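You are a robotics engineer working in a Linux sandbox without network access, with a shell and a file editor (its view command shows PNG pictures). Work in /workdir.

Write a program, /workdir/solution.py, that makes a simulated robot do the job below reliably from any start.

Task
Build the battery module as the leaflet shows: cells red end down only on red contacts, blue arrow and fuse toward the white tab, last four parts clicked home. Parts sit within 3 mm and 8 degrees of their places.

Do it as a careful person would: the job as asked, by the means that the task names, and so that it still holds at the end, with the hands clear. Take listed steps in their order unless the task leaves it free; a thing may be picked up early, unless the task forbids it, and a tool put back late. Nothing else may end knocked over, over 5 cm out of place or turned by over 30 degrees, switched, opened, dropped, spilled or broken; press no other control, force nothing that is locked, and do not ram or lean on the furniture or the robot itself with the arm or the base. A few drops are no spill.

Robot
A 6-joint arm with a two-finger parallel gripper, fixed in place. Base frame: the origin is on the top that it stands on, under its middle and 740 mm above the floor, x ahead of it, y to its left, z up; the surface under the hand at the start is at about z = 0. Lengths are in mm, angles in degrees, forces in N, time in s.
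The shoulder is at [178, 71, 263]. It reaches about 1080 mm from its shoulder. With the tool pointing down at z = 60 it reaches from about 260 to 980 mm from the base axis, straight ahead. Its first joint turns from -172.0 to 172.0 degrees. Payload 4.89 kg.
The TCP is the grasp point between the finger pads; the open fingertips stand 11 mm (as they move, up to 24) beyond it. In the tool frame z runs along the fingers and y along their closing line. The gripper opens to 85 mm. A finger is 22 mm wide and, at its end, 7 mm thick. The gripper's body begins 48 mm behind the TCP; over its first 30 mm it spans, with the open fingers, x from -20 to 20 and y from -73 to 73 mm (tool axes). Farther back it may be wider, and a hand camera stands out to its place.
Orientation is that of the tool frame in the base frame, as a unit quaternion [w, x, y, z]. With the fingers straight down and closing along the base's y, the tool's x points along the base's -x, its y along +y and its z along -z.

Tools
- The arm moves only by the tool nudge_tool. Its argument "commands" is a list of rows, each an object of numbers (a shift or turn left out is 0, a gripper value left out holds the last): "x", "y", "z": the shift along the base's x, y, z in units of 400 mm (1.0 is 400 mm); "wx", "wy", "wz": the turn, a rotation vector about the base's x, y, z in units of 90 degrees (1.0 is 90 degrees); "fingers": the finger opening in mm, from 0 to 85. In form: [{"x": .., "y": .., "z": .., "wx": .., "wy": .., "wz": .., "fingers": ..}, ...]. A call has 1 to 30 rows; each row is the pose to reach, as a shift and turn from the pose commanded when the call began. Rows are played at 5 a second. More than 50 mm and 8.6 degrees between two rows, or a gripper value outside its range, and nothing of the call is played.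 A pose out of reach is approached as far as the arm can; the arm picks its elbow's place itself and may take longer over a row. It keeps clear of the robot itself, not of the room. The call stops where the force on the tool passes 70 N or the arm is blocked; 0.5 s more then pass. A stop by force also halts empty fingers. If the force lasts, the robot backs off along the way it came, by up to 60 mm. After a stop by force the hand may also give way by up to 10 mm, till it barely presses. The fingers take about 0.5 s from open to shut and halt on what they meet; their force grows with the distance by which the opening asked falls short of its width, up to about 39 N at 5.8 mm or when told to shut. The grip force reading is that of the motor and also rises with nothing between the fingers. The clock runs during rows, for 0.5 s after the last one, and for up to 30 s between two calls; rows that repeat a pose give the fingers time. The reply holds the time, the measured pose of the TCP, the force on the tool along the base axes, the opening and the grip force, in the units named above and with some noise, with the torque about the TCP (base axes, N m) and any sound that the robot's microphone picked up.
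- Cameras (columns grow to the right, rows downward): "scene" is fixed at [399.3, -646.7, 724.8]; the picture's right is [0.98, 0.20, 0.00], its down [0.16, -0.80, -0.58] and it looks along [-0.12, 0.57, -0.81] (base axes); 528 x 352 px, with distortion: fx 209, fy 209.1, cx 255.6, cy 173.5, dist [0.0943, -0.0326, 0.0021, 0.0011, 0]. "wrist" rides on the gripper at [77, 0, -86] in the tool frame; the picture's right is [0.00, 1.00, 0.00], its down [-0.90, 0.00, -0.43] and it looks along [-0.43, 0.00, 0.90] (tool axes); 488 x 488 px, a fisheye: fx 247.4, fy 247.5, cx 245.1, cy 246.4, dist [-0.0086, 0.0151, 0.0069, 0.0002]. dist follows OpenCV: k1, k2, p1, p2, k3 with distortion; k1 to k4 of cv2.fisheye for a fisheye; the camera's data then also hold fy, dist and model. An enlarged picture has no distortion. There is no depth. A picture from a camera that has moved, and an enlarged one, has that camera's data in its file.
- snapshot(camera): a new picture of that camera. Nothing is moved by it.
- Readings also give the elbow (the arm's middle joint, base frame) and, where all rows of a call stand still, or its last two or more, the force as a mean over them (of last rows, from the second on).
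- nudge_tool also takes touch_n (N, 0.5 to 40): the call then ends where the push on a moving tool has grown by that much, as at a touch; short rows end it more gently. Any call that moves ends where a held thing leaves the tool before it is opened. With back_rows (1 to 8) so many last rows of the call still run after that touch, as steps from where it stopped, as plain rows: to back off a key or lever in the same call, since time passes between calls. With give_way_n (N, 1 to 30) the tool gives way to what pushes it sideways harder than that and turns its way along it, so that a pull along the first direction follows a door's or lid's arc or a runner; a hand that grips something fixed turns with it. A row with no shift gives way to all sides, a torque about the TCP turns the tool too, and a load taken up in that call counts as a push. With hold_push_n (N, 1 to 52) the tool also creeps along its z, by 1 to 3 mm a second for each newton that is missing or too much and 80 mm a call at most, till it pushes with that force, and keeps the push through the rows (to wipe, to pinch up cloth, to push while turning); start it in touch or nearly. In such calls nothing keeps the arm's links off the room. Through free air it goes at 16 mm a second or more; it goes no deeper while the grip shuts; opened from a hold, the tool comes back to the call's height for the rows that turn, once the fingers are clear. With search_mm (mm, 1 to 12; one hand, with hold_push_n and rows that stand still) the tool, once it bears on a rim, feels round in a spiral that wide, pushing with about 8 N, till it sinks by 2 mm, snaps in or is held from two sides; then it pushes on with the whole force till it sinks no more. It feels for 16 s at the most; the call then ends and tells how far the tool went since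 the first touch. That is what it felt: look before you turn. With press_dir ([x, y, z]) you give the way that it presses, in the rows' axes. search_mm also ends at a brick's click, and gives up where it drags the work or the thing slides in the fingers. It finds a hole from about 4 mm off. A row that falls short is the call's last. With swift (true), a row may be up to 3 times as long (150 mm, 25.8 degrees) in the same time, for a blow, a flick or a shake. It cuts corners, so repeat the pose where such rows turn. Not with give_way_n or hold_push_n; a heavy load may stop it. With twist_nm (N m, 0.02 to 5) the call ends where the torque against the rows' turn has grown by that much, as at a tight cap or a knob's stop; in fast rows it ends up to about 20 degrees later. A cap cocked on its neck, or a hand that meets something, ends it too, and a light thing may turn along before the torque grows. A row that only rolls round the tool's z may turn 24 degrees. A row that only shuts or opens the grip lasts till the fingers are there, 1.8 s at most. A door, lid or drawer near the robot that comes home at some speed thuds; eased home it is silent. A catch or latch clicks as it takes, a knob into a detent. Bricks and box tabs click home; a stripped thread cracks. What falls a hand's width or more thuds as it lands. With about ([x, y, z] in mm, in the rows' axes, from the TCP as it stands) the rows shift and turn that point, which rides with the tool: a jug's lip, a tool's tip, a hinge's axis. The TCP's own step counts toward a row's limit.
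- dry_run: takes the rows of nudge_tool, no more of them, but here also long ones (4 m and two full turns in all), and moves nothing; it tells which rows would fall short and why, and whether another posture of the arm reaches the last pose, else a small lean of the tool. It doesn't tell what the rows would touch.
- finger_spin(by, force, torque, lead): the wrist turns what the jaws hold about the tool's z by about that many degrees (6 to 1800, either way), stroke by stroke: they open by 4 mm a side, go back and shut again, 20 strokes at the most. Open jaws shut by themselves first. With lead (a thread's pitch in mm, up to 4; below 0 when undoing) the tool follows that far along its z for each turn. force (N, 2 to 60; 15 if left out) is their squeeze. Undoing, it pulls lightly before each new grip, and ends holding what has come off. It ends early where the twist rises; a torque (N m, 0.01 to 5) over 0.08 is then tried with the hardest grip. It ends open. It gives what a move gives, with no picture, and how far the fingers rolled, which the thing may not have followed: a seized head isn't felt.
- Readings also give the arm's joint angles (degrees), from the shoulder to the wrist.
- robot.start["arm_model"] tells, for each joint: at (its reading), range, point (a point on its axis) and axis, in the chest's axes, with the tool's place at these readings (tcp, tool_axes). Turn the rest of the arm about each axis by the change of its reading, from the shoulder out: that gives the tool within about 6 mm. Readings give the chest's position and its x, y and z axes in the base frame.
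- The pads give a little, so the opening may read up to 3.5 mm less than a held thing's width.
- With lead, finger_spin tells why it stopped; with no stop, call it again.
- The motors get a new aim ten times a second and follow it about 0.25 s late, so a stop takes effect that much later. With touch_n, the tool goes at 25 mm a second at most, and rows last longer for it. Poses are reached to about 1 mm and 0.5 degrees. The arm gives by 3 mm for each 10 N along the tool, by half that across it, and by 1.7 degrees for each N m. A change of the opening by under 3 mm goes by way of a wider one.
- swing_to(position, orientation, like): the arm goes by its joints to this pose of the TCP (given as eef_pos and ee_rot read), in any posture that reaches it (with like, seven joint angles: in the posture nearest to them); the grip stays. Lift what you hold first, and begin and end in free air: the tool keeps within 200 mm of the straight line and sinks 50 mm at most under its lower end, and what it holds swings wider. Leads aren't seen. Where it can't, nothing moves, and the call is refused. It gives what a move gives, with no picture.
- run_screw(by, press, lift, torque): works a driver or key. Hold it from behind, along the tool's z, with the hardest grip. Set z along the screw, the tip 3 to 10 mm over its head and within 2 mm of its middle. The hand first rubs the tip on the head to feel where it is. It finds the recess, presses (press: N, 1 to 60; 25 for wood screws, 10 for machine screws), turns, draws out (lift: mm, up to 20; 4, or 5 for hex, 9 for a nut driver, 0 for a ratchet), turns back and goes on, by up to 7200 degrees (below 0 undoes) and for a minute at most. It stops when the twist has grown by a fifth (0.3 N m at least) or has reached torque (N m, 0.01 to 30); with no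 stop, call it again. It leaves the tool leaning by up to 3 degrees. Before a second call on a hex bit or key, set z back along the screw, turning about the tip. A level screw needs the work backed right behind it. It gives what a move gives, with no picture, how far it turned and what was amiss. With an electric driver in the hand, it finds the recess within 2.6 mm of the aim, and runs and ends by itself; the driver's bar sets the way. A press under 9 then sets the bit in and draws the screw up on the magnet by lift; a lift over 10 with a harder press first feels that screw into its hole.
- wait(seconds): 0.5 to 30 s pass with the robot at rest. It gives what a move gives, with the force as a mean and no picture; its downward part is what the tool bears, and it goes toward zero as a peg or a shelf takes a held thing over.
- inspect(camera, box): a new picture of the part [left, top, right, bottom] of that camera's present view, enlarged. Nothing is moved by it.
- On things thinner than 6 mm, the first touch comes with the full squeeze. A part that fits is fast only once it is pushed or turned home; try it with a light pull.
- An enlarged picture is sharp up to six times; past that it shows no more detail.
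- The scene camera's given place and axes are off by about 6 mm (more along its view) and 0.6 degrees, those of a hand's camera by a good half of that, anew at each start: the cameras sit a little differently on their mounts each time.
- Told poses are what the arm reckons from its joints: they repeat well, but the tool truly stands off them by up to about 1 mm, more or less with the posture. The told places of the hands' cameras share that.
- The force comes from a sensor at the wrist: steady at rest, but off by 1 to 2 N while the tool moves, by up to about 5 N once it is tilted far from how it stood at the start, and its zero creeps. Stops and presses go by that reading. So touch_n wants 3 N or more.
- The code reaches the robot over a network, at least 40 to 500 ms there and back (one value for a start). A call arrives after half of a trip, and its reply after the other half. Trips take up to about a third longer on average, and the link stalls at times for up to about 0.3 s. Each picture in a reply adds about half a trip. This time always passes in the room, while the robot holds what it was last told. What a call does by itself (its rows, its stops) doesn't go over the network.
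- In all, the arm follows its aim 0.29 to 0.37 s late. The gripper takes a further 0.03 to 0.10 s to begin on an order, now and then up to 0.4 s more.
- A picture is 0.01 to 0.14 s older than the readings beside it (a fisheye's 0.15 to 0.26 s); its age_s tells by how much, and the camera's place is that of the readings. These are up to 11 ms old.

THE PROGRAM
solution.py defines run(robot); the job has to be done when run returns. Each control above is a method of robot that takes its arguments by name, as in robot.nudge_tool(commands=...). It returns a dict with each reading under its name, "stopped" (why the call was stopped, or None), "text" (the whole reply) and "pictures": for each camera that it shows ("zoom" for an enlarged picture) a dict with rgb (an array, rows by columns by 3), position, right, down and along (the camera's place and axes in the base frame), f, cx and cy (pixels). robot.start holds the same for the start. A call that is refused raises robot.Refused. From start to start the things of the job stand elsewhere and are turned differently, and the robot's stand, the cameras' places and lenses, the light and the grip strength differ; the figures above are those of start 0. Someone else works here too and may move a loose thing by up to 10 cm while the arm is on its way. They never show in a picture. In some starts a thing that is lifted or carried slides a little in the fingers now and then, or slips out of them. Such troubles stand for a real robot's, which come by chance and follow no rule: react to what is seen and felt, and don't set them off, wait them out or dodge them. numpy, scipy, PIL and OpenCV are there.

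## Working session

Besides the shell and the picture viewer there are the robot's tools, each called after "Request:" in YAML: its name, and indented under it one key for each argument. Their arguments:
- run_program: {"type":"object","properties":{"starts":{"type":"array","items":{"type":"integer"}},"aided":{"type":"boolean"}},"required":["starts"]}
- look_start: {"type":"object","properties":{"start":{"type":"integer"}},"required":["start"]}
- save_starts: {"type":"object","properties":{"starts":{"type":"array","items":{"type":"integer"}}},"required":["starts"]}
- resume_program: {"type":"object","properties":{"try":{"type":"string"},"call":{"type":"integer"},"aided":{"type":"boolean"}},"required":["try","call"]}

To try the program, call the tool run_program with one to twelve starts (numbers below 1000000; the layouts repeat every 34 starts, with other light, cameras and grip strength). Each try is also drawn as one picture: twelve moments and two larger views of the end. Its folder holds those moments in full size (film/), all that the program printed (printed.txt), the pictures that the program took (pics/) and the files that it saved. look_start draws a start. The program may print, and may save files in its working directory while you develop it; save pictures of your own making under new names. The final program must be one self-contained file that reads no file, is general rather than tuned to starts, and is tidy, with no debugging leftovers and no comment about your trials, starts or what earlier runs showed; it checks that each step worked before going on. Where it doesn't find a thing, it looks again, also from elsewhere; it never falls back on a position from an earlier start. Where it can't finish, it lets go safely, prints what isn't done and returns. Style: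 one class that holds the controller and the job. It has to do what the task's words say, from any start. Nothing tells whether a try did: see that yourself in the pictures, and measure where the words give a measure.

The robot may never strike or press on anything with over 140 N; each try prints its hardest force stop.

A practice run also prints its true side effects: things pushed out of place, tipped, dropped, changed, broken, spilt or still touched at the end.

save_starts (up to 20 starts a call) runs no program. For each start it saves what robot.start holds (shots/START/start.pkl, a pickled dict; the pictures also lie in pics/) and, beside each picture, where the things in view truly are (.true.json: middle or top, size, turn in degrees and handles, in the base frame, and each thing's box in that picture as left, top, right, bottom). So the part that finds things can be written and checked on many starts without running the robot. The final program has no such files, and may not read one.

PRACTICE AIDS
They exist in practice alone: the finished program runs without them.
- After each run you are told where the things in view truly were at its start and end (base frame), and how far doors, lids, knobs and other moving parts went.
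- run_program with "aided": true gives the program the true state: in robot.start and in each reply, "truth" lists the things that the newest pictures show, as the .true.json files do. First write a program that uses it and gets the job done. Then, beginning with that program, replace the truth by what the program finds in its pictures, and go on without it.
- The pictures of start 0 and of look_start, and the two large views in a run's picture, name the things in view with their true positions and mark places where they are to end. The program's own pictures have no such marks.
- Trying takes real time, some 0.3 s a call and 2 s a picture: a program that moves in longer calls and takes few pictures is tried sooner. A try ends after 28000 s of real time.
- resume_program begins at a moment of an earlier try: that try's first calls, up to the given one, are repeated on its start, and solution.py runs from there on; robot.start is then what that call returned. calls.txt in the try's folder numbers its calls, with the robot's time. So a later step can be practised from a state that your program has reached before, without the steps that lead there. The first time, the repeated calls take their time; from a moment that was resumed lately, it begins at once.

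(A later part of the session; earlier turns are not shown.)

```bash
cd /workdir && sed -n 114,212p dev/p6_motion.py
```

```text
        self.move(self.aim @ shift(z=-length), 15)

    def withdraw(self):
        """Goes into free air, straight up or, with an empty hand, back along the fingers if there is more room."""
        self.aim = self.tool
        ways = [[shift(*(way * length)) @ self.aim for length in range(10, 260, 10)]
                for way in ([np.array([0, 0, 1.0])] + ([] if self.held else [-self.aim[:3, 2]]))]
        rooms = [np.minimum(self.free_room(way), 1.5) for way in ways]
        best = int(np.argmax([room[:10].sum() for room in rooms]))
        self.play(ways[best][:max(np.argmax(rooms[best]), 2) + 1], touch_n=12.0)

    # ------------------------------------------------------------ planning ways

    def obstacles(self, but=None, wary=False):
        """wary widens the tall loose things by as far as someone may have moved them."""
        found = [(thing.pose, thing.solids) for thing in self.fixed + self.things + self.built if thing is not but]
        for thing in self.things if wary else ():
            if thing.kind in ("cell", "case") and rest_of(thing.pose) != SIDE:
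                solid = thing.solids[-1]
                found.append((shift(*thing.pose[:2, 3]), [disc(solid.half[0] + 100, 0, solid.upper[0, 2] + RACK_Z)]))
        return found + [(np.eye(4), STAND)]

    def room(self, poses, opening, load=None, but=None, wary=False):
        """For each tool pose, the least clearance as a share of what it should be: 1 is enough."""
        poses = np.array(poses)
        reached, _, links, radii = posture(poses)
        balls = hand_balls(opening)
        off_table = balls[:, 4] > 3
        if load is not None:
            balls, off_table = np.vstack([balls, load]), np.append(off_table, np.ones(len(load), bool))
        centres = np.concatenate([np.einsum("nij,bj->nbi", poses[:, :3, :3], balls[:, :3]) + poses[:, None, :3, 3],
                                  links], axis=1)
        gaps = np.where(np.append(off_table, np.ones(len(radii), bool)), centres[..., 2], np.inf)
        for pose, solids in self.obstacles(but, wary):
            reach = 130 + max(np.linalg.norm(np.abs(solid.middle) + solid.half) for solid in solids)
            near = np.sum((centres - pose[:3, 3]) ** 2, axis=-1) < reach ** 2
            gaps[near] = np.minimum(gaps[near], distance(solids, carry(inverse(pose), centres[near])))
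        share = (gaps - np.append(balls[:, 3], radii)) / np.append(balls[:, 4], np.full(len(radii), 20.0))
        return np.where(reached, np.minimum(share.min(axis=1), 3.0), -9.0)

    def free_room(self, poses, wary=False):
        """The room for the hand as it is now, with what it holds."""
        if self.held is None:
            return self.room(poses, self.opening, wary=wary)
        rims = np.vstack([rim[::3 if solid.round else 1] for solid in self.held.solids for rim in (solid.lower, solid.upper)])
        load = np.column_stack([carry(self.held.in_hand, rims), np.tile([3.0, 10.0], (len(rims), 1))])
        return self.room(poses, self.held.grip.at.width, load, wary=wary)

    def in_reach(self, poses):
        picks = np.unique(np.linspace(0, len(poses) - 1, 30).round().astype(int))
        reply = self.ask("dry_run", commands=rows_between(self.aim, [poses[k] for k in picks]))
        return "fall short" not in reply["text"]

    def way_to(self, goal, wary):
        """The lowest clear way: out and up, round the first joint, and down and in."""
        start = self.aim
        needed = np.clip(self.free_room([start, goal]).min() - 0.15, -9.0, 1.0 if wary else 0.7)
        lowest, far, checks = min(start[2, 3], goal[2, 3]), apart(start, goal) > 120, 0
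        for rise, bulge, slant in sorted(itertools.product(range(0, 400, 25), (0, 80, 160), (400, 30)), key=lambda way: sum(way[:2])):
            up, down = (way_up(pose, lowest + rise, slant) for pose in (start, goal))
            crossing = swing_round(up[-1], down[-1], bulge)
            if self.free_room(crossing, far and wary).min() < (1.0 if rise or far else needed):
                continue
            way = joined(up) + crossing + joined(down[::-1])
            if self.free_room(joined([start] + way, 16.0)).min() >= needed:
                if self.in_reach(way):
                    return way
                checks += 1
                print('DBG dry run falls short', rise, bulge, spot(goal))  #DBG
                if checks == 8:
                    break
        return None

    def travel(self, *goals):
        """Goes to the first of the goals that a clear way leads to, and returns its number."""
        for wary, (number, goal) in itertools.product((True, False), enumerate(goals[:6])):
            way = self.way_to(goal, wary)
            if way is not None:
                if number or not wary: print('DBG travel option', number, wary)  #DBG
                self.arrive(way)
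                return number
        print('DBG no way', spot(self.aim), [spot(g) for g in goals[:3]], self.free_room([self.aim, *goals[:6]]))  #DBG
        raise RuntimeError("there is no clear way")

    def effort(self, goals):
        """How far the last joint has to turn for each goal, with a charge for the ends of its range."""
        rolls = posture(np.array([self.aim, *goals]))[1]
        return np.abs(rolls[1:] - rolls[0]) + 4 * np.maximum(np.abs(rolls[1:]) - 140, 0)

    def scatter(self, size, count):
        """Random numbers that grow with the failures at this step, so that no try repeats the one before."""
        return self.chance.uniform(-size, size, count) * min(self.failures, 4)

    # ------------------------------------------------------------ looking

    def take_picture(self, picture):
        view = make_view(picture, self.mount_error)
        view.screens = [(self.tool, finger_solids(self.gap))]
        return view
```

```bash
cd /workdir && cat dev/p7_job.py
```

```text
    # ------------------------------------------------------------ taking and setting down

    def rank_grips(self, thing, goals):
        """The grips that there is room for, best first; those that also suit one of the goals come before all others."""
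        grips = grips_of(thing.kind, thing.pose)
        if not grips:
            raise RuntimeError(f"the {thing.kind} lies so that it cannot be gripped")
        rooms = np.zeros(len(grips))
        for opening in {grip.opening for grip in grips}:
            picks = [k for k, grip in enumerate(grips) if grip.opening == opening]
            poses = [pose for k in picks for pose in (grips[k].pose, grips[k].pose @ shift(z=-20), grips[k].pose @ shift(z=-HOVER),
                                                      shift(z=LIFT) @ grips[k].pose)]
            rooms[picks] = self.room(poses, opening, but=thing).reshape(-1, 4).min(axis=1)
        efforts, ranked = self.effort([grip.pose for grip in grips]), []
        for grip, room, effort, luck in zip(grips, rooms, efforts, self.scatter(0.4, len(grips))):
            if room > 0:
                grip.room, grip.suits = room, room > 0.4 and bool(self.seats_for(thing.kind, inverse(grip.pose) @ thing.pose, grip, goals))
                grip.cost = (0 if grip.suits else 5 + abs(grip.lean) / 20) + 6 * max(1 - room, 0) - 0.4 * min(room, 2) \
                    + effort / 200 - (grip.opening - grip.at.width) / 12 + grip.at.charge + luck
                if thing.kind == "fuse" and grip.suits:
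                    grip.cost += abs(grip.lean - 33) / 30
                ranked.append(grip)
        return sorted(ranked, key=lambda grip: grip.cost)

    def seats_for(self, kind, in_hand, grip, goals):
        """Those of the goals that a part can be brought to as it is held, best first."""
        steep = 63 if kind == "fuse" else 14
        goals = [goal for goal in goals if 180 - tilt(goal @ inverse(in_hand)) < steep]
        if not goals or not grip.at.builds or (kind == "cell" and (grip.lean or (len(self.built) >= 3 and grip.at.point[2] < 55))):
            return []
        tools = [shift(z=self.steps[0].clear) @ goal @ inverse(in_hand) for goal in goals]
        rooms = self.room(tools, grip.at.width + 6)
        costs = self.effort(tools) - 60 * np.minimum(rooms, 2)
        return [goals[k] for k in np.argsort(costs) if rooms[k] >= 0.8]

    def squeeze(self, thing, grip):
        """Shuts the fingers and makes sure that they have the part."""
        self.set_fingers(0.0)
        if not holds(grip, self.gap):
            self.set_fingers(0.0)
        if not holds(grip, self.gap):
            print('DBG missed gap', self.gap, self.force)  #DBG
            self.set_fingers(grip.opening)
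            raise RuntimeError(f"the fingers missed the {thing.kind}")
        in_hand = along_pads(inverse(self.tool) @ grip.pose, grip.pivot) @ inverse(grip.pose) @ thing.pose
        self.things = [other for other in self.things if other is not thing]
        self.held = Record(kind=thing.kind, solids=thing.solids, grip=grip, in_hand=in_hand, as_taken=in_hand,
                           doubt=0.0 if grip.at.builds else 10.0)

    def take(self, thing, goals):
        """Looks closely at a part and picks it up.  Returns whether the grip suits the goals."""
        views = self.examine(thing)
        grips = self.rank_grips(thing, goals)[:8]
        grip = grips[self.travel(*(grip.pose @ shift(z=-HOVER) for grip in grips))]
        print('DBG grip', thing.kind, 'lean', grip.lean, 'room', round(grip.room, 2), 'suits', grip.suits, 'open', grip.opening)  #DBG
        on_part = inverse(footing(thing.kind, thing.pose)) @ grip.pose
        if self.covered(thing, self.tool) < 0.4:
            views.append(self.close_up(SHAPES[thing.kind], thing.pose))
            self.confirm(thing, views[-1], *self.locate(thing, views, span=0))
        grip.pose = footing(thing.kind, thing.pose) @ on_part
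        self.opening = grip.opening
        self.move(grip.pose @ shift(z=-HOVER + 8))
        if self.feel(grip.pose, slow=5) and np.linalg.norm(spot(self.tool) - spot(grip.pose)) > 2.5:
            raise RuntimeError(f"the fingers met something on the way to the {thing.kind}")
        self.squeeze(thing, grip)
        self.move(shift(z=LIFT) @ self.aim, 8)
        return grip.suits

    def let_go(self, spare=8.0):
        """Opens the fingers a little.  Returns the part, at the pose where it was left."""
        held, self.held = self.held, None
        thing = thing_at(held.kind, self.tool @ held.in_hand)
        self.set_fingers(max(self.gap, held.grip.at.width) + spare)
        return thing

    def set_down(self, pose):
        """Lowers the held part to this pose on the table and opens the fingers round it."""
        doubt = self.held.doubt
        if not doubt:
            self.look_in_hand()
        tool = pose @ inverse(self.held.in_hand)
        self.move(shift(z=7 + doubt) @ tool, 15)
        if not self.feel(shift(z=-4 - doubt) @ tool, 3.5, slow=11 + 2 * doubt) or self.tool[2, 3] > tool[2, 3] + 4 + doubt:
            raise RuntimeError(f"the {self.held.kind} did not come down on the table")
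        thing = self.let_go()
        thing.pose = righted(thing.kind, pose)
        self.things.append(thing)
        return thing

    def regrip(self, thing, before, grip):
        """Turns the open fingers about a part that rests between them, and takes it again."""
        pivots = straight(self.aim @ before.pivot, grip.pose @ grip.pivot, 6.0, 6.0)
        poses = [shift(z=2.5) @ pivot @ inverse(grip.pivot) for pivot in pivots]
        if not self.play(poses + [grip.pose] * 2):
            raise RuntimeError(f"the fingers met something at the {thing.kind}")
        self.squeeze(thing, grip)

    def plan_turns(self, place, rest):
        """The stations at which the held part is set down at place and gripped anew, till it rests as wanted.

        Each has the part's pose, the tool's pose that sets it down, and the next grip.
        """
        held, kind = self.held, self.held.kind
        carried = hand(0, 0, 0, 0, held.grip.lean) @ held.in_hand
        raised = hand(0, 0, 0, 0, held.grip.lean - 90 * np.sign(held.grip.lean)) @ held.in_hand
        if kind == "case" and rest_of(raised) == UP:
            carried = raised
        pose = place @ turn(z=bearing(footing(kind, carried)[:3, 0])) @ resting(kind, rest_of(carried))
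        stations = [Record(pose=pose, tool=pose @ inverse(held.in_hand), grip=None)]
        while rest not in (None, rest_of(righted(kind, pose))) and abs(held.in_hand[1, 2]) < 0.5:
            lying = rest_of(pose) == SIDE
            forward = not lying or ((pose[:3, 2] @ place[:3, 0] > 0) == (rest == DOWN))
            height, middle = LYING[kind]
            end = max(middle - 18, 0)
            point = (-end if forward else end, 0, height) if lying else (0, 0, middle + end)
            lean = (38 if lying else 50) if forward else -42
            grip = grip_of(place, pinch(point, 2 * height, 4, 1.5, ()), 0, lean, 8)
            stations[-1].grip = grip
            turned = turn(*(place[:3, 1] * (90 if forward else -90))) @ pose
            turned[:3, 3] += spot(place) - spot(footing(kind, turned))
            stations.append(Record(pose=turned, tool=turned @ inverse(pose) @ grip.pose, grip=None))
            pose = turned
        return stations

    def open_places(self):
        """Places on the table with room round them for the held part, best first, each with its cost."""
        table = chart_map(self.chart, "table", 0)[..., 0] > 0.6
        clear = cv2.distanceTransform(np.pad(table, 1).astype(np.uint8), cv2.DIST_L2, 3)[1:-1, 1:-1] * GRID
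        points, clear = self.chart.points[::10, ::10].reshape(-1, 3), clear[::10, ::10].ravel()
        for thing in self.things:
            clear = np.minimum(clear, distance(thing.solids, carry(inverse(thing.pose), points)))
        radius = np.linalg.norm(points[:, :2] - SHOULDER[:2], axis=1)
        cost = np.linalg.norm(points - spot(self.base), axis=1) + 0.3 * np.linalg.norm(points[:, :2] - self.aim[:2, 3], axis=1) \
            + 4 * np.maximum(100 - clear, 0) + 3 * np.maximum(np.abs(radius - 590) - 150, 0) + self.scatter(30, len(points))
        return [(cost[k], points[k, :2]) for k in np.argsort(cost) if clear[k] > self.held.solids[0].half[0] + 30]

    def plans_for(self, rest, goals):
        """Ways to set the held part down as plan_turns gives them, best first: those after which a grip suits the goals."""
        options, suited, others = [], [], []
        for cost, place in self.open_places()[:60]:
            for yaw in range(0, 360, 45):
                stations = self.plan_turns(standing(*place, 0, yaw), rest)
                tools = [station.tool for station in stations] + [station.grip.pose for station in stations[:-1]]
                lifted = [shift(z=12) @ tool for tool in tools] + [tools[len(stations) - 1] @ shift(z=-HOVER)]
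                room = self.room(lifted, self.held.grip.opening).min()
                if room >= 1.2:
                    options.append((cost + self.effort(tools).max() - 80 * min(room, 2), stations))
            if len(options) > 40:
                break
        for _, stations in sorted(options, key=lambda option: option[0]):
            left = thing_at(self.held.kind, righted(self.held.kind, stations[-1].pose))
            wanted = goals and len(suited) < 3 and len(others) < 20
            (suited if wanted and any(grip.suits for grip in self.rank_grips(left, goals)[:1]) else others).append(stations)
        return suited + others

    def rearrange(self, rest=None, goals=()):
        """Sets the held part down on an open stretch of the table, and turns it over there till it rests as wanted."""
        plans = self.plans_for(rest, goals)
        if not plans:
            self.held.in_hand, self.held.doubt = self.held.as_taken, max(self.held.doubt, 15.0)
            plans = self.plans_for(None, ())
        stations = plans[self.travel(*(shift(z=HOVER) @ stations[0].tool for stations in plans))]
        self.check_table()
        for station, following in zip(stations, stations[1:] + [None]):
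            before = self.held.grip
            thing = self.set_down(station.pose)
            if following:
                self.regrip(thing, before, station.grip)
                raised = [shift(z=25) @ tool @ station.grip.pivot for tool in (self.aim, following.tool)]
                raised[0][2, 3] = raised[1][2, 3] = max(raised[0][2, 3], raised[1][2, 3])
                self.arrive(straight(self.aim, raised[0] @ inverse(station.grip.pivot), 12)
                            + [pivot @ inverse(station.grip.pivot) for pivot in straight(*raised)])
        self.set_fingers(self.opening + 8)
        self.back_off()
        return thing

    def fetch(self, step, goals):
        """Takes a part for the step, so that it can be brought to one of the goals."""
        def trouble(thing):
            turns = {step.rest: 0, SIDE: 1 if step.rest == DOWN else 3}.get(rest_of(thing.pose), 2 if step.rest == DOWN else 4)
            return 1000 * turns + apart(thing.pose, self.base) + self.scatter(150, 1)[0] - 9000 * bool(thing.floor)

        if not any(thing.kind == step.kind for thing in self.things):
            raise RuntimeError(f"no {step.kind} is to be seen")
        thing = min((thing for thing in self.things if thing.kind == step.kind), key=trouble)
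        for _ in range(4):
            if self.take(thing, goals):
                return
            thing = self.rearrange(step.rest if step.kind in ("cell", "sleeve", "cap") else None, goals)
        raise RuntimeError(f"the {step.kind} could not be gripped as it is needed")

    # ------------------------------------------------------------ building

    def goals_for(self, step):
        """The poses that the step's part may end in: all turns of it that look the same."""
        under = self.base if step.on == "base" else next(thing.pose for thing in self.built if thing.kind == step.on)
        return [under @ standing(*step.at, yaw) @ resting(step.kind, step.rest)
                for yaw in range(0, 360, SHAPES[step.kind].period or 15)]

    def way_in(self, step, tool, start):
        """The tool's poses from start above the part's place to where the hand has done its part.

        The case passes between the loose stack's middle and the base's, and draws the stack along further down.
        """
        if step.kind == "case":
            lean = spot(next(thing.pose for thing in self.built if thing.kind == "board")) - spot(self.base)
            heights = [start] + [height for height in (48, 20) if height < start - 3] + [step.slack]
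            return [shift(*(lean[:2] * np.interp(height, [20, 48], [0, 0.65])), height) @ tool for height in heights]
        stop = step.slack if step.click else -3.0
        if step.kind == "cell" and step.clear:
            tips = carry(tool, [[side * 11, 0, tip_length(self.gap)] for side in (1, -1)])[:, 2].min()
            stop = CONTACT_Z + SHAPES["cell"].height + 1.5 - tips
        return [shift(z=start) @ tool, shift(z=stop) @ tool]

    def enter(self, step, tool, way, unloaded):
        """Feels the held part along its way in.  Returns whether it got past all that it can catch on."""
        if step.kind == "fuse":
            self.creep(way[-1][2, 3], 4.0, unloaded)
        elif step.kind == "case":
            for pose in way:
                if self.feel(pose, 3.5, 2.4):
                    break
        else:
            self.feel(way[-1], 6.0, slow=step.slack + 4)
        print('DBG felt', spot(self.tool) - spot(tool), self.force, bool(self.reading["stopped"]))  #DBG
        return self.tool[2, 3] < (way[-1][2, 3] + 1.3 if step.click else max(way[-1][2, 3], tool[2, 3]) + step.slack)

    def insert(self, step, goals):
        """Brings the held part over its place and feels it in.  Where it catches: looks again, then tries to the sides.

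        The lid is only set on, to be pressed later: a lid that snaps while it is gripped can lever the case off.
        """
        held, snaps = self.held, self.snaps
        seats = self.seats_for(step.kind, held.in_hand, held.grip, goals)
        self.left_at = goals[0]
        self.left_at = seats[self.travel(*(shift(z=step.entry + 12) @ seat @ inverse(held.in_hand) for seat in seats))]
        start, lowest, asides = step.entry, np.inf, [None]
        while asides:
            aside = asides.pop(0)
            if aside is None:
                self.look_in_hand()
            tool = self.base @ shift(*(() if aside is None else aside)) @ inverse(self.base) @ self.left_at @ inverse(held.in_hand)
            entry, *way = self.way_in(step, tool, start)
            self.move(entry, 15)
            unloaded = self.force
            entered = self.enter(step, tool, way, unloaded)
            if entered and step.click and self.snaps == snaps:
                self.creep(tool[2, 3] - 6, LID_REST if step.kind == "lid" else step.click, unloaded)
            if self.snaps < snaps:
                raise RuntimeError("a part has popped out")
            if entered or self.snaps > snaps:
                self.ease_off()
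                return
            caught = self.tool[2, 3] - tool[2, 3]
            if caught < lowest - 8:
                lowest, asides = caught, [None] + SIDE_STEPS
            start = caught + 8
            self.play(straight(self.aim, shift(z=tool[2, 3] + start + 3 - self.aim[2, 3]) @ self.aim, 8))
        raise RuntimeError(f"the {step.kind} does not go in")

    def inspect_built(self, step, goal):
        """Makes sure that the step's part sits in its place, and measures it and the part that it has moved along."""
        shape, views = SHAPES[step.kind], []
        thing = thing_at(step.kind, goal)
        top, screens = carry(goal, [0, 0, shape.height * (step.rest == UP)]), self.screens_near(thing)
        under = next((other for other in self.built if other.kind == step.on and step.on != "case"), None)
        self.opening = OPEN
        self.built.append(thing)
        try:
            for yaws in ((0, 30, -30), (120, -120, 90, -90)):
                self.travel(*(hand(*top[:2], top[2] + 90, leaning(self.aim)[1] + yaw) for yaw in yaws))
                views.append(self.close_up(SHAPES[under.kind], under.pose) if under else self.close_up(shape, goal))
                starts = [scan(views, shape, [shift(z=z) @ goal], span, 1.5, screens) for z, span in ((0, 0), (0, 3), (6, 9), (14, 9))]
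                fits = [fit(views, shape, start, [1.5, 1.5, 1.5, 1.5, 1.5, 3], screens=screens) for start in starts]
                pose, support = max(fits, key=lambda result: result[1] - 0.008 * np.linalg.norm(spot(result[0]) - spot(goal)))
                off, askew = spot(pose) - spot(goal), np.linalg.norm(rotation_vector(pose @ inverse(goal)))
                self.debug('built', step.kind, views, pose, support, screens, off, rotation_vector(pose @ inverse(goal)))  #DBG
                seated = support > 0.56 and np.linalg.norm(off[:2]) < (4.5 if under else 3.5) and abs(off[2]) < 3.5 and askew < 7
                if seated:
                    break
        finally:
            self.built.pop()
        self.left_at = None
        if not seated:
            if support > 0.56:
                self.things.append(thing_at(step.kind, pose, floor=footing(step.kind, pose)[2, 3]))
            raise RuntimeError(f"the {step.kind} does not sit in its place")
        thing.pose = shift(*spot(pose)) @ shift(*-spot(goal)) @ goal
        if step.kind in ("bus plate", "board"):
            thing.pose = upright(pose)
        if under:
            shape = SHAPES[under.kind]
            screens = [(other.pose, other.solids) for other in self.built + [thing] if other.pose[2, 3] > under.pose[2, 3]]
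            start = scan(views, shape, [under.pose], 3.75, 0.75, screens)
            pose, support = fit(views, shape, start, [1.5, 1.5, 0.3, 0, 0, 2], reaches=(1.5, 1.2, 0.8, 0.8), screens=screens)
            print('DBG under', under.kind, round(support, 2), spot(pose) - spot(under.pose), spot(pose) - spot(self.base), round(bearing(pose[:3, 0]) - bearing(self.base[:3, 0]), 1))  #DBG
            if support > 0.55:
                under.pose = pose
        self.built.append(thing)

    def secure(self):
        """Presses with the fingertips on the parts that should have snapped in, as long as one of the snaps is lacking."""
        due = [(step, thing) for step, thing in zip(STEPS, self.built) if step.click]
        order = due[3:] or due[2:] + due[:2]
        for step, thing in order:
            if self.snaps < len(due):
                point, self.opening = spot(thing.pose) + self.base[:3, :3] @ PRESS_POINTS[thing.kind], 0.0
                top = max(other.pose[2, 3] + SHAPES[other.kind].height for _, other in due) + 10
                goals = [hand(*point[:2], top + tip_length(0), bearing(self.base[:3, 0]) + yaw) for yaw in (0, 180)]
                self.travel(*(goals[k] for k in np.argsort(self.effort(goals))))
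                self.move(shift(z=point[2] + 5 - top) @ self.aim, 8)
                self.creep(self.aim[2, 3] - 12, step.click + self.failures, self.force)
                self.ease_off()
                self.back_off(top + 20 - point[2])
        if self.snaps < len(due):
            raise RuntimeError("a part has not clicked home")

    def build(self):
        """Does the next step, or as much of it as is left after a mishap."""
        step = self.steps[0]
        if self.left_at is None:
            self.secure()
            goals = self.goals_for(step)
            self.fetch(step, goals)
            self.insert(step, goals)
            self.let_go(6.0)
            self.back_off(30)
        self.inspect_built(step, self.left_at)
        self.steps.pop(0)

    def attempt(self, action):
        """Returns whether the action worked."""
        try:
            action()
        except RuntimeError as trouble:
            print(f"Trouble: {trouble}.")
            return False
        return True

    def recover(self):
        """Goes into free air, frees the hand, and looks the table over anew."""
        if self.left_at is not None and (self.held or apart(self.tool, self.base) > 120):
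            self.left_at = None
        self.withdraw()
        if self.held and not self.attempt(self.rearrange):
            self.withdraw()
        if self.chart and self.steps:
            self.survey()
        if self.held:
            self.rearrange()

    def persist(self, action):
        """Tries an action till it works, with a recovery after each failure."""
        for failures in range(TRIES):
            self.failures = failures
            if (not failures or self.attempt(self.recover)) and self.attempt(action):
                return
        raise RuntimeError("too many tries have failed")

    def park(self):
        """Sets down what is still in the hand, and lifts the open hand clear."""
        self.attempt(self.withdraw)
        if self.held:
            self.attempt(self.rearrange)
        self.attempt(self.lower_and_release)
        self.attempt(self.withdraw)

    def lower_and_release(self):
        """Lowers a part that is still held till it touches what is under it, and lets go."""
        if self.held:
            self.feel(shift(z=-self.aim[2, 3]) @ self.aim)
            self.let_go()

    def run(self):
        try:
            self.persist(self.set_up)
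            while self.steps:
                self.persist(self.build)
            self.persist(self.secure)
            print("The module is built.")
        except RuntimeError as trouble:
            undone = [step.kind for step in self.steps] or ["the last click"]
            print(f"Given up, as {trouble}.  Not done: {', '.join(undone)}.")
        self.park()


def run(robot):
    ModuleBuilder(robot).run()
```

```bash
cd /workdir && cat dev/hooks.py
```

```text
# ---- development hooks (not part of the final program)
import pickle, time
np.set_printoptions(precision=1, suppress=True, linewidth=200)
_N = [0]; _T = [0]
_TR = [[]]
_ask = ModuleBuilder.ask
def _as(self, control, **arguments):
    r = _ask(self, control, **arguments)
    if control in ('inspect', 'snapshot'):
        _TR[0] = r.get('truth') or []
    return r
ModuleBuilder.ask = _as
def _true(kind, c, tight):
    ts = [t for t in _TR[0] if kind.split()[-1] == t['name'].split()[-1]]
    if not ts:
        return ''
    t = min(ts, key=lambda t: np.linalg.norm(np.array(t['centre']) - c))
    return f"| true-est {np.array(t['centre']) - c} tilt {t['tilt']} yaw {t['yaw']}"
def _debug(self, what, kind, views, pose, support, screens, *more):
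    _N[0] += 1
    shape = SHAPES[kind]
    v = views[-1]
    a = v.rgb.copy()
    for u in outline(v, shape, pose, [*screens, *v.screens])[1]:
        cv2.circle(a, (int(round(u[0] * 16)), int(round(u[1] * 16))), 14, (255, 255, 0), -1, cv2.LINE_AA, 4)
    cv2.putText(a, f'{_N[0]} {what} {kind} {support:.2f}', (4, 18), 0, 0.6, (255, 0, 255), 2)
    cv2.imwrite(f'd{_N[0]:03d}.jpg', a[:, :, ::-1])
    if what != 'locate' or len(views) > 1 or support < 0.6: pickle.dump(dict(what=what, kind=kind, views=[{k: x for k, x in vars(w).items() if k not in ('slopes', 'classes')} for w in views], pose=pose, screens=screens, tool=self.tool,
                     held=self.held), open(f'd{_N[0]:03d}.pkl', 'wb'))
    c = carry(pose, [0, 0, shape.height / 2])
    print(f'DBG {_N[0]} t{self.reading["time"]:.0f} {what} {kind} {support:.2f}', c, 'tilt', round(tilt(pose), 1), *more, _true(kind, c, 0))
ModuleBuilder.debug = _debug
_squeeze = ModuleBuilder.squeeze
def _sq(self, thing, grip):
    _squeeze(self, thing, grip)
    print('DBG squeeze gap', self.gap, 'F', self.force, 'off', spot(inverse(self.tool) @ grip.pose))
ModuleBuilder.squeeze = _sq
_play = ModuleBuilder.play
def _pl(self, poses, **options):
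    try:
        return _play(self, poses, **options)
    finally:
        t = self.reading['text']; _T[0] = self.reading['time']
        if (self.reading['stopped'] and 'touch_n' not in options) or 'out of reach' in t:
            print('DBG reply', self.reading['time'], spot(self.tool), self.force, self.gap, extra(self.reading))
ModuleBuilder.play = _pl
import builtins
_log = open('log.txt', 'w')
def print(*a):
    builtins.print(*a, file=_log, flush=True)
    if not str(a[0]).startswith('DBG'):
        builtins.print(*a, '@', _T[0])
_build = ModuleBuilder.build
def _bd(self):
    state = {k: v for k, v in vars(self).items() if k not in ('robot', 'reading', 'chart', 'lens', 'set_up')}
    if not self.failures:
        pickle.dump(state, open(f'state{len(self.built):02d}.pkl', 'wb'))
    print('DBG STEP', len(self.built), self.steps[0].kind, 't', self.reading['time'])
    return _build(self)
ModuleBuilder.build = _bd
KNOWN = ('time', 'eef_pos', 'ee_rot', 'wrist_', 'finger_gap', 'gripper_force', 'joint angles', 'elbow', 'chest', 'joints allow', 'mean force')
def extra(reading):
    return [l[:110] for l in reading['text'].split('\n') if not l.startswith(KNOWN)]
def truth(self, *names):
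    r = self.robot.snapshot(camera='scene')
    print('DBG truth', [(t['name'].split()[-1], *map(int, t['centre']), int(t['yaw']), t['tilt']) for t in r.get('truth', []) if any(n in t['name'] for n in names)])
```

```bash
cd /workdir && cat dev/p1_geo.py dev/p2_shapes.py
```

```text
"""Builds the battery module of the leaflet with one arm and its hand camera.

Lengths are in mm, angles in degrees.  A pose is a 4 x 4 matrix.  A part's own frame has its
origin under its middle, z up and x toward the white tab, as the part sits in the module.
"""
import itertools
from collections import Counter
from types import SimpleNamespace as Record

import cv2
import numpy as np
from scipy.optimize import least_squares
from scipy.spatial.transform import Rotation


# ---------------------------------------------------------------- poses

def shift(x=0.0, y=0.0, z=0.0):
    pose = np.eye(4)
    pose[:3, 3] = x, y, z
    return pose


def turn(x=0.0, y=0.0, z=0.0):
    """The pose of a rotation vector."""
    pose = np.eye(4)
    pose[:3, :3] = cv2.Rodrigues(np.radians([x, y, z]))[0]
    return pose


def rotation_vector(pose):
    return Rotation.from_matrix(pose[:3, :3]).as_rotvec(degrees=True)


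def inverse(pose):
    back = np.eye(4)
    back[:3, :3] = pose[:3, :3].T
    back[:3, 3] = -pose[:3, :3].T @ pose[:3, 3]
    return back


def carry(pose, points):
    return np.asarray(points, float) @ pose[:3, :3].T + pose[:3, 3]


def unit(vectors):
    return vectors / np.maximum(np.linalg.norm(vectors, axis=-1, keepdims=True), 1e-9)


def bearing(vector):
    return float(np.degrees(np.arctan2(vector[1], vector[0])))


def wrap(angle):
    return (angle + 180.0) % 360.0 - 180.0


def polar(radius, angle):
    return radius * np.array([np.cos(np.radians(angle)), np.sin(np.radians(angle))])


def standing(x, y, z=0.0, yaw=0.0):
    return shift(x, y, z) @ turn(z=yaw)


def hand(x, y, z, yaw, lean=0.0):
    """A tool pose whose camera faces along yaw; a lean above 0 lowers the camera's side."""
    return standing(x, y, z, yaw) @ turn(y=180.0 - lean)


def spot(pose):
    return pose[:3, 3].copy()


def apart(a, b):
    """The distance between two poses, seen from above."""
    return float(np.linalg.norm(a[:2, 3] - b[:2, 3]))


def tilt(pose):
    return float(np.degrees(np.arccos(np.clip(pose[2, 2], -1.0, 1.0))))


def upright(pose):
    """The pose with its z set plumb by the least turn."""
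    axis = unit(np.cross(pose[:3, 2], [0.0, 0.0, 1.0]))
    level = turn(*(axis * tilt(pose))) @ pose
    level[:3, 3] = pose[:3, 3]
    return level


# ---------------------------------------------------------------- the parts, as convex solids and flat marks

def circle(radius, z, at=(0, 0), corners=36):
    return np.array([[*(polar(radius, a) + at), z] for a in np.linspace(0, 360, corners, endpoint=False)])


def rectangle(x0, x1, y0, y1, z):
    return np.array([[x0, y0, z], [x1, y0, z], [x1, y1, z], [x0, y1, z]], float)


def prism(lower, top, drawn=True):
    upper = lower * [1, 1, 0] + [0, 0, top]
    sides = unit(np.roll(lower, -1, axis=0) - lower)[:, [1, 0, 2]] * [1, -1, 0]
    low, high = lower.min(axis=0), upper.max(axis=0)
    return Record(lower=lower, upper=upper, round=len(lower) > 4, drawn=drawn,
                  middle=(low + high) / 2, half=(high - low) / 2,
                  normals=np.vstack([sides, [0, 0, 1], [0, 0, -1]]),
                  offsets=np.append(np.sum(sides * lower, axis=1), [top, -lower[0, 2]]))


def disc(radius, z0, z1, at=(0, 0), drawn=True):
    return prism(circle(radius, z0, at, 36 if radius > 6 else 12), z1, drawn)


def block(x0, x1, y0, y1, z0, z1, drawn=True):
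    return prism(rectangle(x0, x1, y0, y1, z0), z1, drawn)


def shape_of(solids, marks=(), spacing=2.0, paint=(), period=0):
    """paint holds (colour, points); the shape looks the same after a turn by period, 0 if it is round."""
    return Record(solids=solids, marks=marks, spacing=spacing, paint=paint, period=period,
                  height=max(solid.upper[0, 2] for solid in solids))


def distance(solids, points):
    """From each point to the nearest of the solids; below 0 inside."""
    nearest = np.full(points.shape[:-1], np.inf)
    for solid in solids:
        off = np.abs(points - solid.middle)
        if solid.round:
            off = np.stack([np.hypot(off[..., 0], off[..., 1]), off[..., 2]], axis=-1) - solid.half[1:]
        else:
            off = off - solid.half
        nearest = np.minimum(nearest, np.linalg.norm(np.maximum(off, 0), axis=-1) + np.minimum(off.max(axis=-1), 0))
    return nearest


CONTACT_Z, RIM_Z, PITCH, RACK_Z, LABEL_Z = 16.0, 24.0, 27.0, 6.0, 40.0
POCKETS = [polar(PITCH, angle) for angle in range(0, 360, 60)] + [np.zeros(2)]

SHAPES = {
    "base": shape_of([disc(43, 8, CONTACT_Z, drawn=False)]
                     + [disc(4.7, CONTACT_Z, 35, polar(35.7, a), False) for a in range(30, 360, 60)]
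                     + [disc(2.0, CONTACT_Z, 31, polar(15.6, a), False) for a in range(30, 360, 60)],
                     [circle(10.5, CONTACT_Z, at) for at in POCKETS]),
    "fixture": shape_of([block(-70, 70, -70, 70, 0, 8), block(-56, 56, -14, 14, 8, 24), block(-14, 14, -56, 56, 8, 24),
                         disc(43, 8, 36)]),
    "cell": shape_of([disc(13, 0.7, 51.3), disc(13, 51.3, 64.8)], [circle(4.5, 65.3, corners=18), circle(10.5, 0.2)],
                     paint=[("red", np.vstack([circle(13.2, 58), circle(9, 65)])), ("green", circle(13.2, 28))]),
    "bus plate": shape_of([disc(40, 8, 12), block(-4, 4, -7, 7, 12, 51.5)],
                          [np.array([[30.5, -7, 12.3], [39.5, 0, 12.3], [30.5, 7, 12.3]])]
                          + [carry(turn(z=a), rectangle(-20.2, 20.2, 18.4, 28.4, 12.3)) for a in (0, 120, 240)],
                          3.0, [("blue", circle(2, 12.3, (33.5, 0), 6))], 360),
    "sleeve": shape_of([disc(16, 0, 26)], [circle(10.0, 26), circle(10.0, 0)]),
    "board": shape_of([disc(38.5, 0, 2.5), block(18.3, 31.7, -17, 17, 2.5, 16.3), block(-31.7, -18.7, -13.2, 13.2, 2.5, 20)],
                      [rectangle(-4.4, 4.4, -7.4, 7.4, 2.5), rectangle(23.6, 26.4, -13.3, 13.3, 16.3)],
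                      2.5, [("dark", rectangle(20.5, 29.5, -12, 12, 16.4))], 360),
    "cap": shape_of([disc(12.35, 0.3, 17.9)],
                    paint=[("blue", np.vstack([circle(8, 18.1, corners=8), circle(12.7, 9, corners=8)]))]),
    "fuse": shape_of([block(-4.25, 4.25, -14.15, 14.15, 12.1, 32.4), block(-0.4, 0.4, -12.9, -5.1, 0, 12),
                      block(-0.4, 0.4, 5.1, 12.9, 0, 12)], spacing=1.2,
                     paint=[("orange", np.array(list(itertools.product((-4.6, 4.6), (-11, 0, 11), (16, 29)))))], period=180),
    "case": shape_of([disc(42.8, 0, 136)], [circle(41.4, 136), circle(41.4, 0)], 4.0),
    "lid": shape_of([disc(40.6, 0, 6, drawn=False), disc(43, 6, 14)],
                    [circle(38, 14), rectangle(-2.8, 2.8, -36, 36, 14)], 3.0, period=180),
    "rack": shape_of([block(-105, 105, -55, 55, 0, RACK_Z), block(-97, 97, -47, 47, RACK_Z, 18)]),
    "rest": shape_of([block(-24, -16, -30, 30, 0, 9), block(16, 24, -30, 30, 0, 9), block(-16, 16, -4, 4, 0, 9)]),
    "fuse block": shape_of([block(-25, 25, -20, 20, 0, 4), block(-19, 19, -8, 8, 4, 18)]),
    "leaflet": shape_of([block(-195, -z / 2, -212, 212, z, z + 45) for z in range(0, 270, 45)]),
}


# ---------------------------------------------------------------- how parts rest and how they are gripped

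UP, SIDE, DOWN = "up", "side", "down"
LYING = {"cell": (13.0, 32.5), "fuse": (4.5, 22.5), "sleeve": (16.0, 13.0), "cap": (12.5, 9.0), "case": (43.0, 68.0)}
REVERSIBLE = ("sleeve", "case")


def resting(kind, rest):
    """The part's pose in a level frame on the table under it; on its side, its z lies along that frame's x."""
    if rest == SIDE:
        height, middle = LYING[kind]
        return shift(z=height) @ turn(y=90) @ shift(z=-middle)
    return np.eye(4) if rest == UP else shift(z=SHAPES[kind].height) @ turn(y=180)


def rest_of(pose):
    return UP if pose[2, 2] > 0.7 else DOWN if pose[2, 2] < -0.7 else SIDE


def righted(kind, pose):
    """Of the poses in which the part looks the same, one that is not upside down."""
    return pose @ resting(kind, DOWN) if kind in REVERSIBLE and rest_of(pose) == DOWN else pose


def footing(kind, pose):
    """The frame under a part in which it rests as in resting."""
    rest = rest_of(pose)
    if rest == SIDE:
        rolls = [pose @ turn(z=roll) for roll in np.arange(0, 360, SHAPES[kind].period or 1.0)]
        pose = min(rolls, key=lambda rolled: rolled[2, 0])
    return pose @ inverse(resting(kind, rest))


def pinch(point, width, depth, floor, yaws, leans=(0, 15, 25, 35, 45), spares=(14, 7), charge=0.0, builds=True):
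    """Pads on both sides of point, their tips up to depth past it, but not below floor; leans go either way.

    charge is added to the cost of its grips.  Without builds, it only serves to get the part out into the open.
    """
    return Record(point=np.array(point, float), width=width, depth=depth, floor=floor, yaws=yaws, spares=spares,
                  charge=charge, builds=builds, leans=sorted({side * lean for lean in leans for side in (1, -1)}))


def makeshift(*arguments, charge=1.5, **options):
    return pinch(*arguments, **options, charge=charge, builds=False)


ALL_ROUND, ACROSS, ENDWISE = range(0, 360, 15), (0, 180), (90, 270)
PINCHES = {
    ("cell", UP): [pinch((0, 0, 50), 26, 10, 0, ALL_ROUND), pinch((0, 0, 59), 26, 6, 0, ALL_ROUND, [0], charge=1)],
    ("cell", SIDE): [pinch((x, 0, 13), 26, 8, 1.5, ACROSS, charge=abs(x) / 50) for x in (0, -14, 14)]
    + [makeshift((x, 0, 13), 26, 5, 1.5, ACROSS) for x in (-28, 28)]
    + [makeshift((0, y, 13), 65, 6, 1.5, ENDWISE) for y in (0, -6, 6)],
    ("bus plate", UP): [pinch((0, 0, 40), 8, 14, 14, ENDWISE), pinch((0, 0, 40), 14, 14, 14, ACROSS, charge=0.5)],
    ("sleeve", UP): [pinch((0, 0, 16), 32, 10, 1.5, ALL_ROUND)],
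    ("sleeve", SIDE): [pinch((0, 0, 16), 32, 8, 1.5, ACROSS), makeshift((0, 0, 16), 26, 8, 1.5, ENDWISE)],
    ("board", UP): [pinch((25, 0, 12), 14, 5.5, 5, ENDWISE, spares=(9,)), pinch((25, 0, 12), 33.4, 5.5, 5, ACROSS, charge=1),
                    makeshift((-25.2, 0, 14), 13, 6, 5, ENDWISE), makeshift((-25.2, 0, 14), 26.4, 6, 5, ACROSS)],
    ("cap", UP): [pinch((0, 0, 13), 25, 5, 1.5, ALL_ROUND)],
    ("cap", SIDE): [pinch((0, 0, 12.5), 25, 8, 1.5, ACROSS), makeshift((0, 0, 12.5), 18, 8, 1.5, ENDWISE)],
    ("fuse", SIDE): [pinch((0, 0, 4.5), 29, 4, 1.2, ACROSS, (0, 15, 30, 38, 45))]
    + [makeshift((x, 0, 4.5), 29, 3, 1.2, ACROSS, (0, 15)) for x in (-12, 11, 15)]
    + [makeshift((-6.1, y, 4.5), 32.8, 3, 1.2, ENDWISE, (0, 15, 25, 35)) for y in (-9, 9)]
    + [makeshift((0, 0, 4.5), 36, 3, 1.2, [a for a in ALL_ROUND if a % 90 in (30, 45, 60)], spares=(20,), charge=3)],
    ("case", UP): [pinch((*polar(41.5, a), 118), 3, 12, 0, (a + 90, a - 90), spares=(14,)) for a in ALL_ROUND],
    ("case", SIDE): [makeshift((x, y, 42), 5, 11, 0, ACROSS, (28, 35, 45), spares=(16,), charge=charge)
                     for x, charge in ((71, 0), (-71, 6)) for y in (-41, 41)],
    ("lid", UP): [pinch((0, 0, 10), 5.6, 4, 5, ENDWISE)]
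    + [makeshift((*polar(40, a), 10), 6.5, 4, 5, (a + 90, a - 90), spares=(10,)) for a in ALL_ROUND if a % 180 in range(45, 136)],
}
PINCHES.update({(kind, DOWN): PINCHES[kind, UP] for kind in ("cell", "cap")})
```

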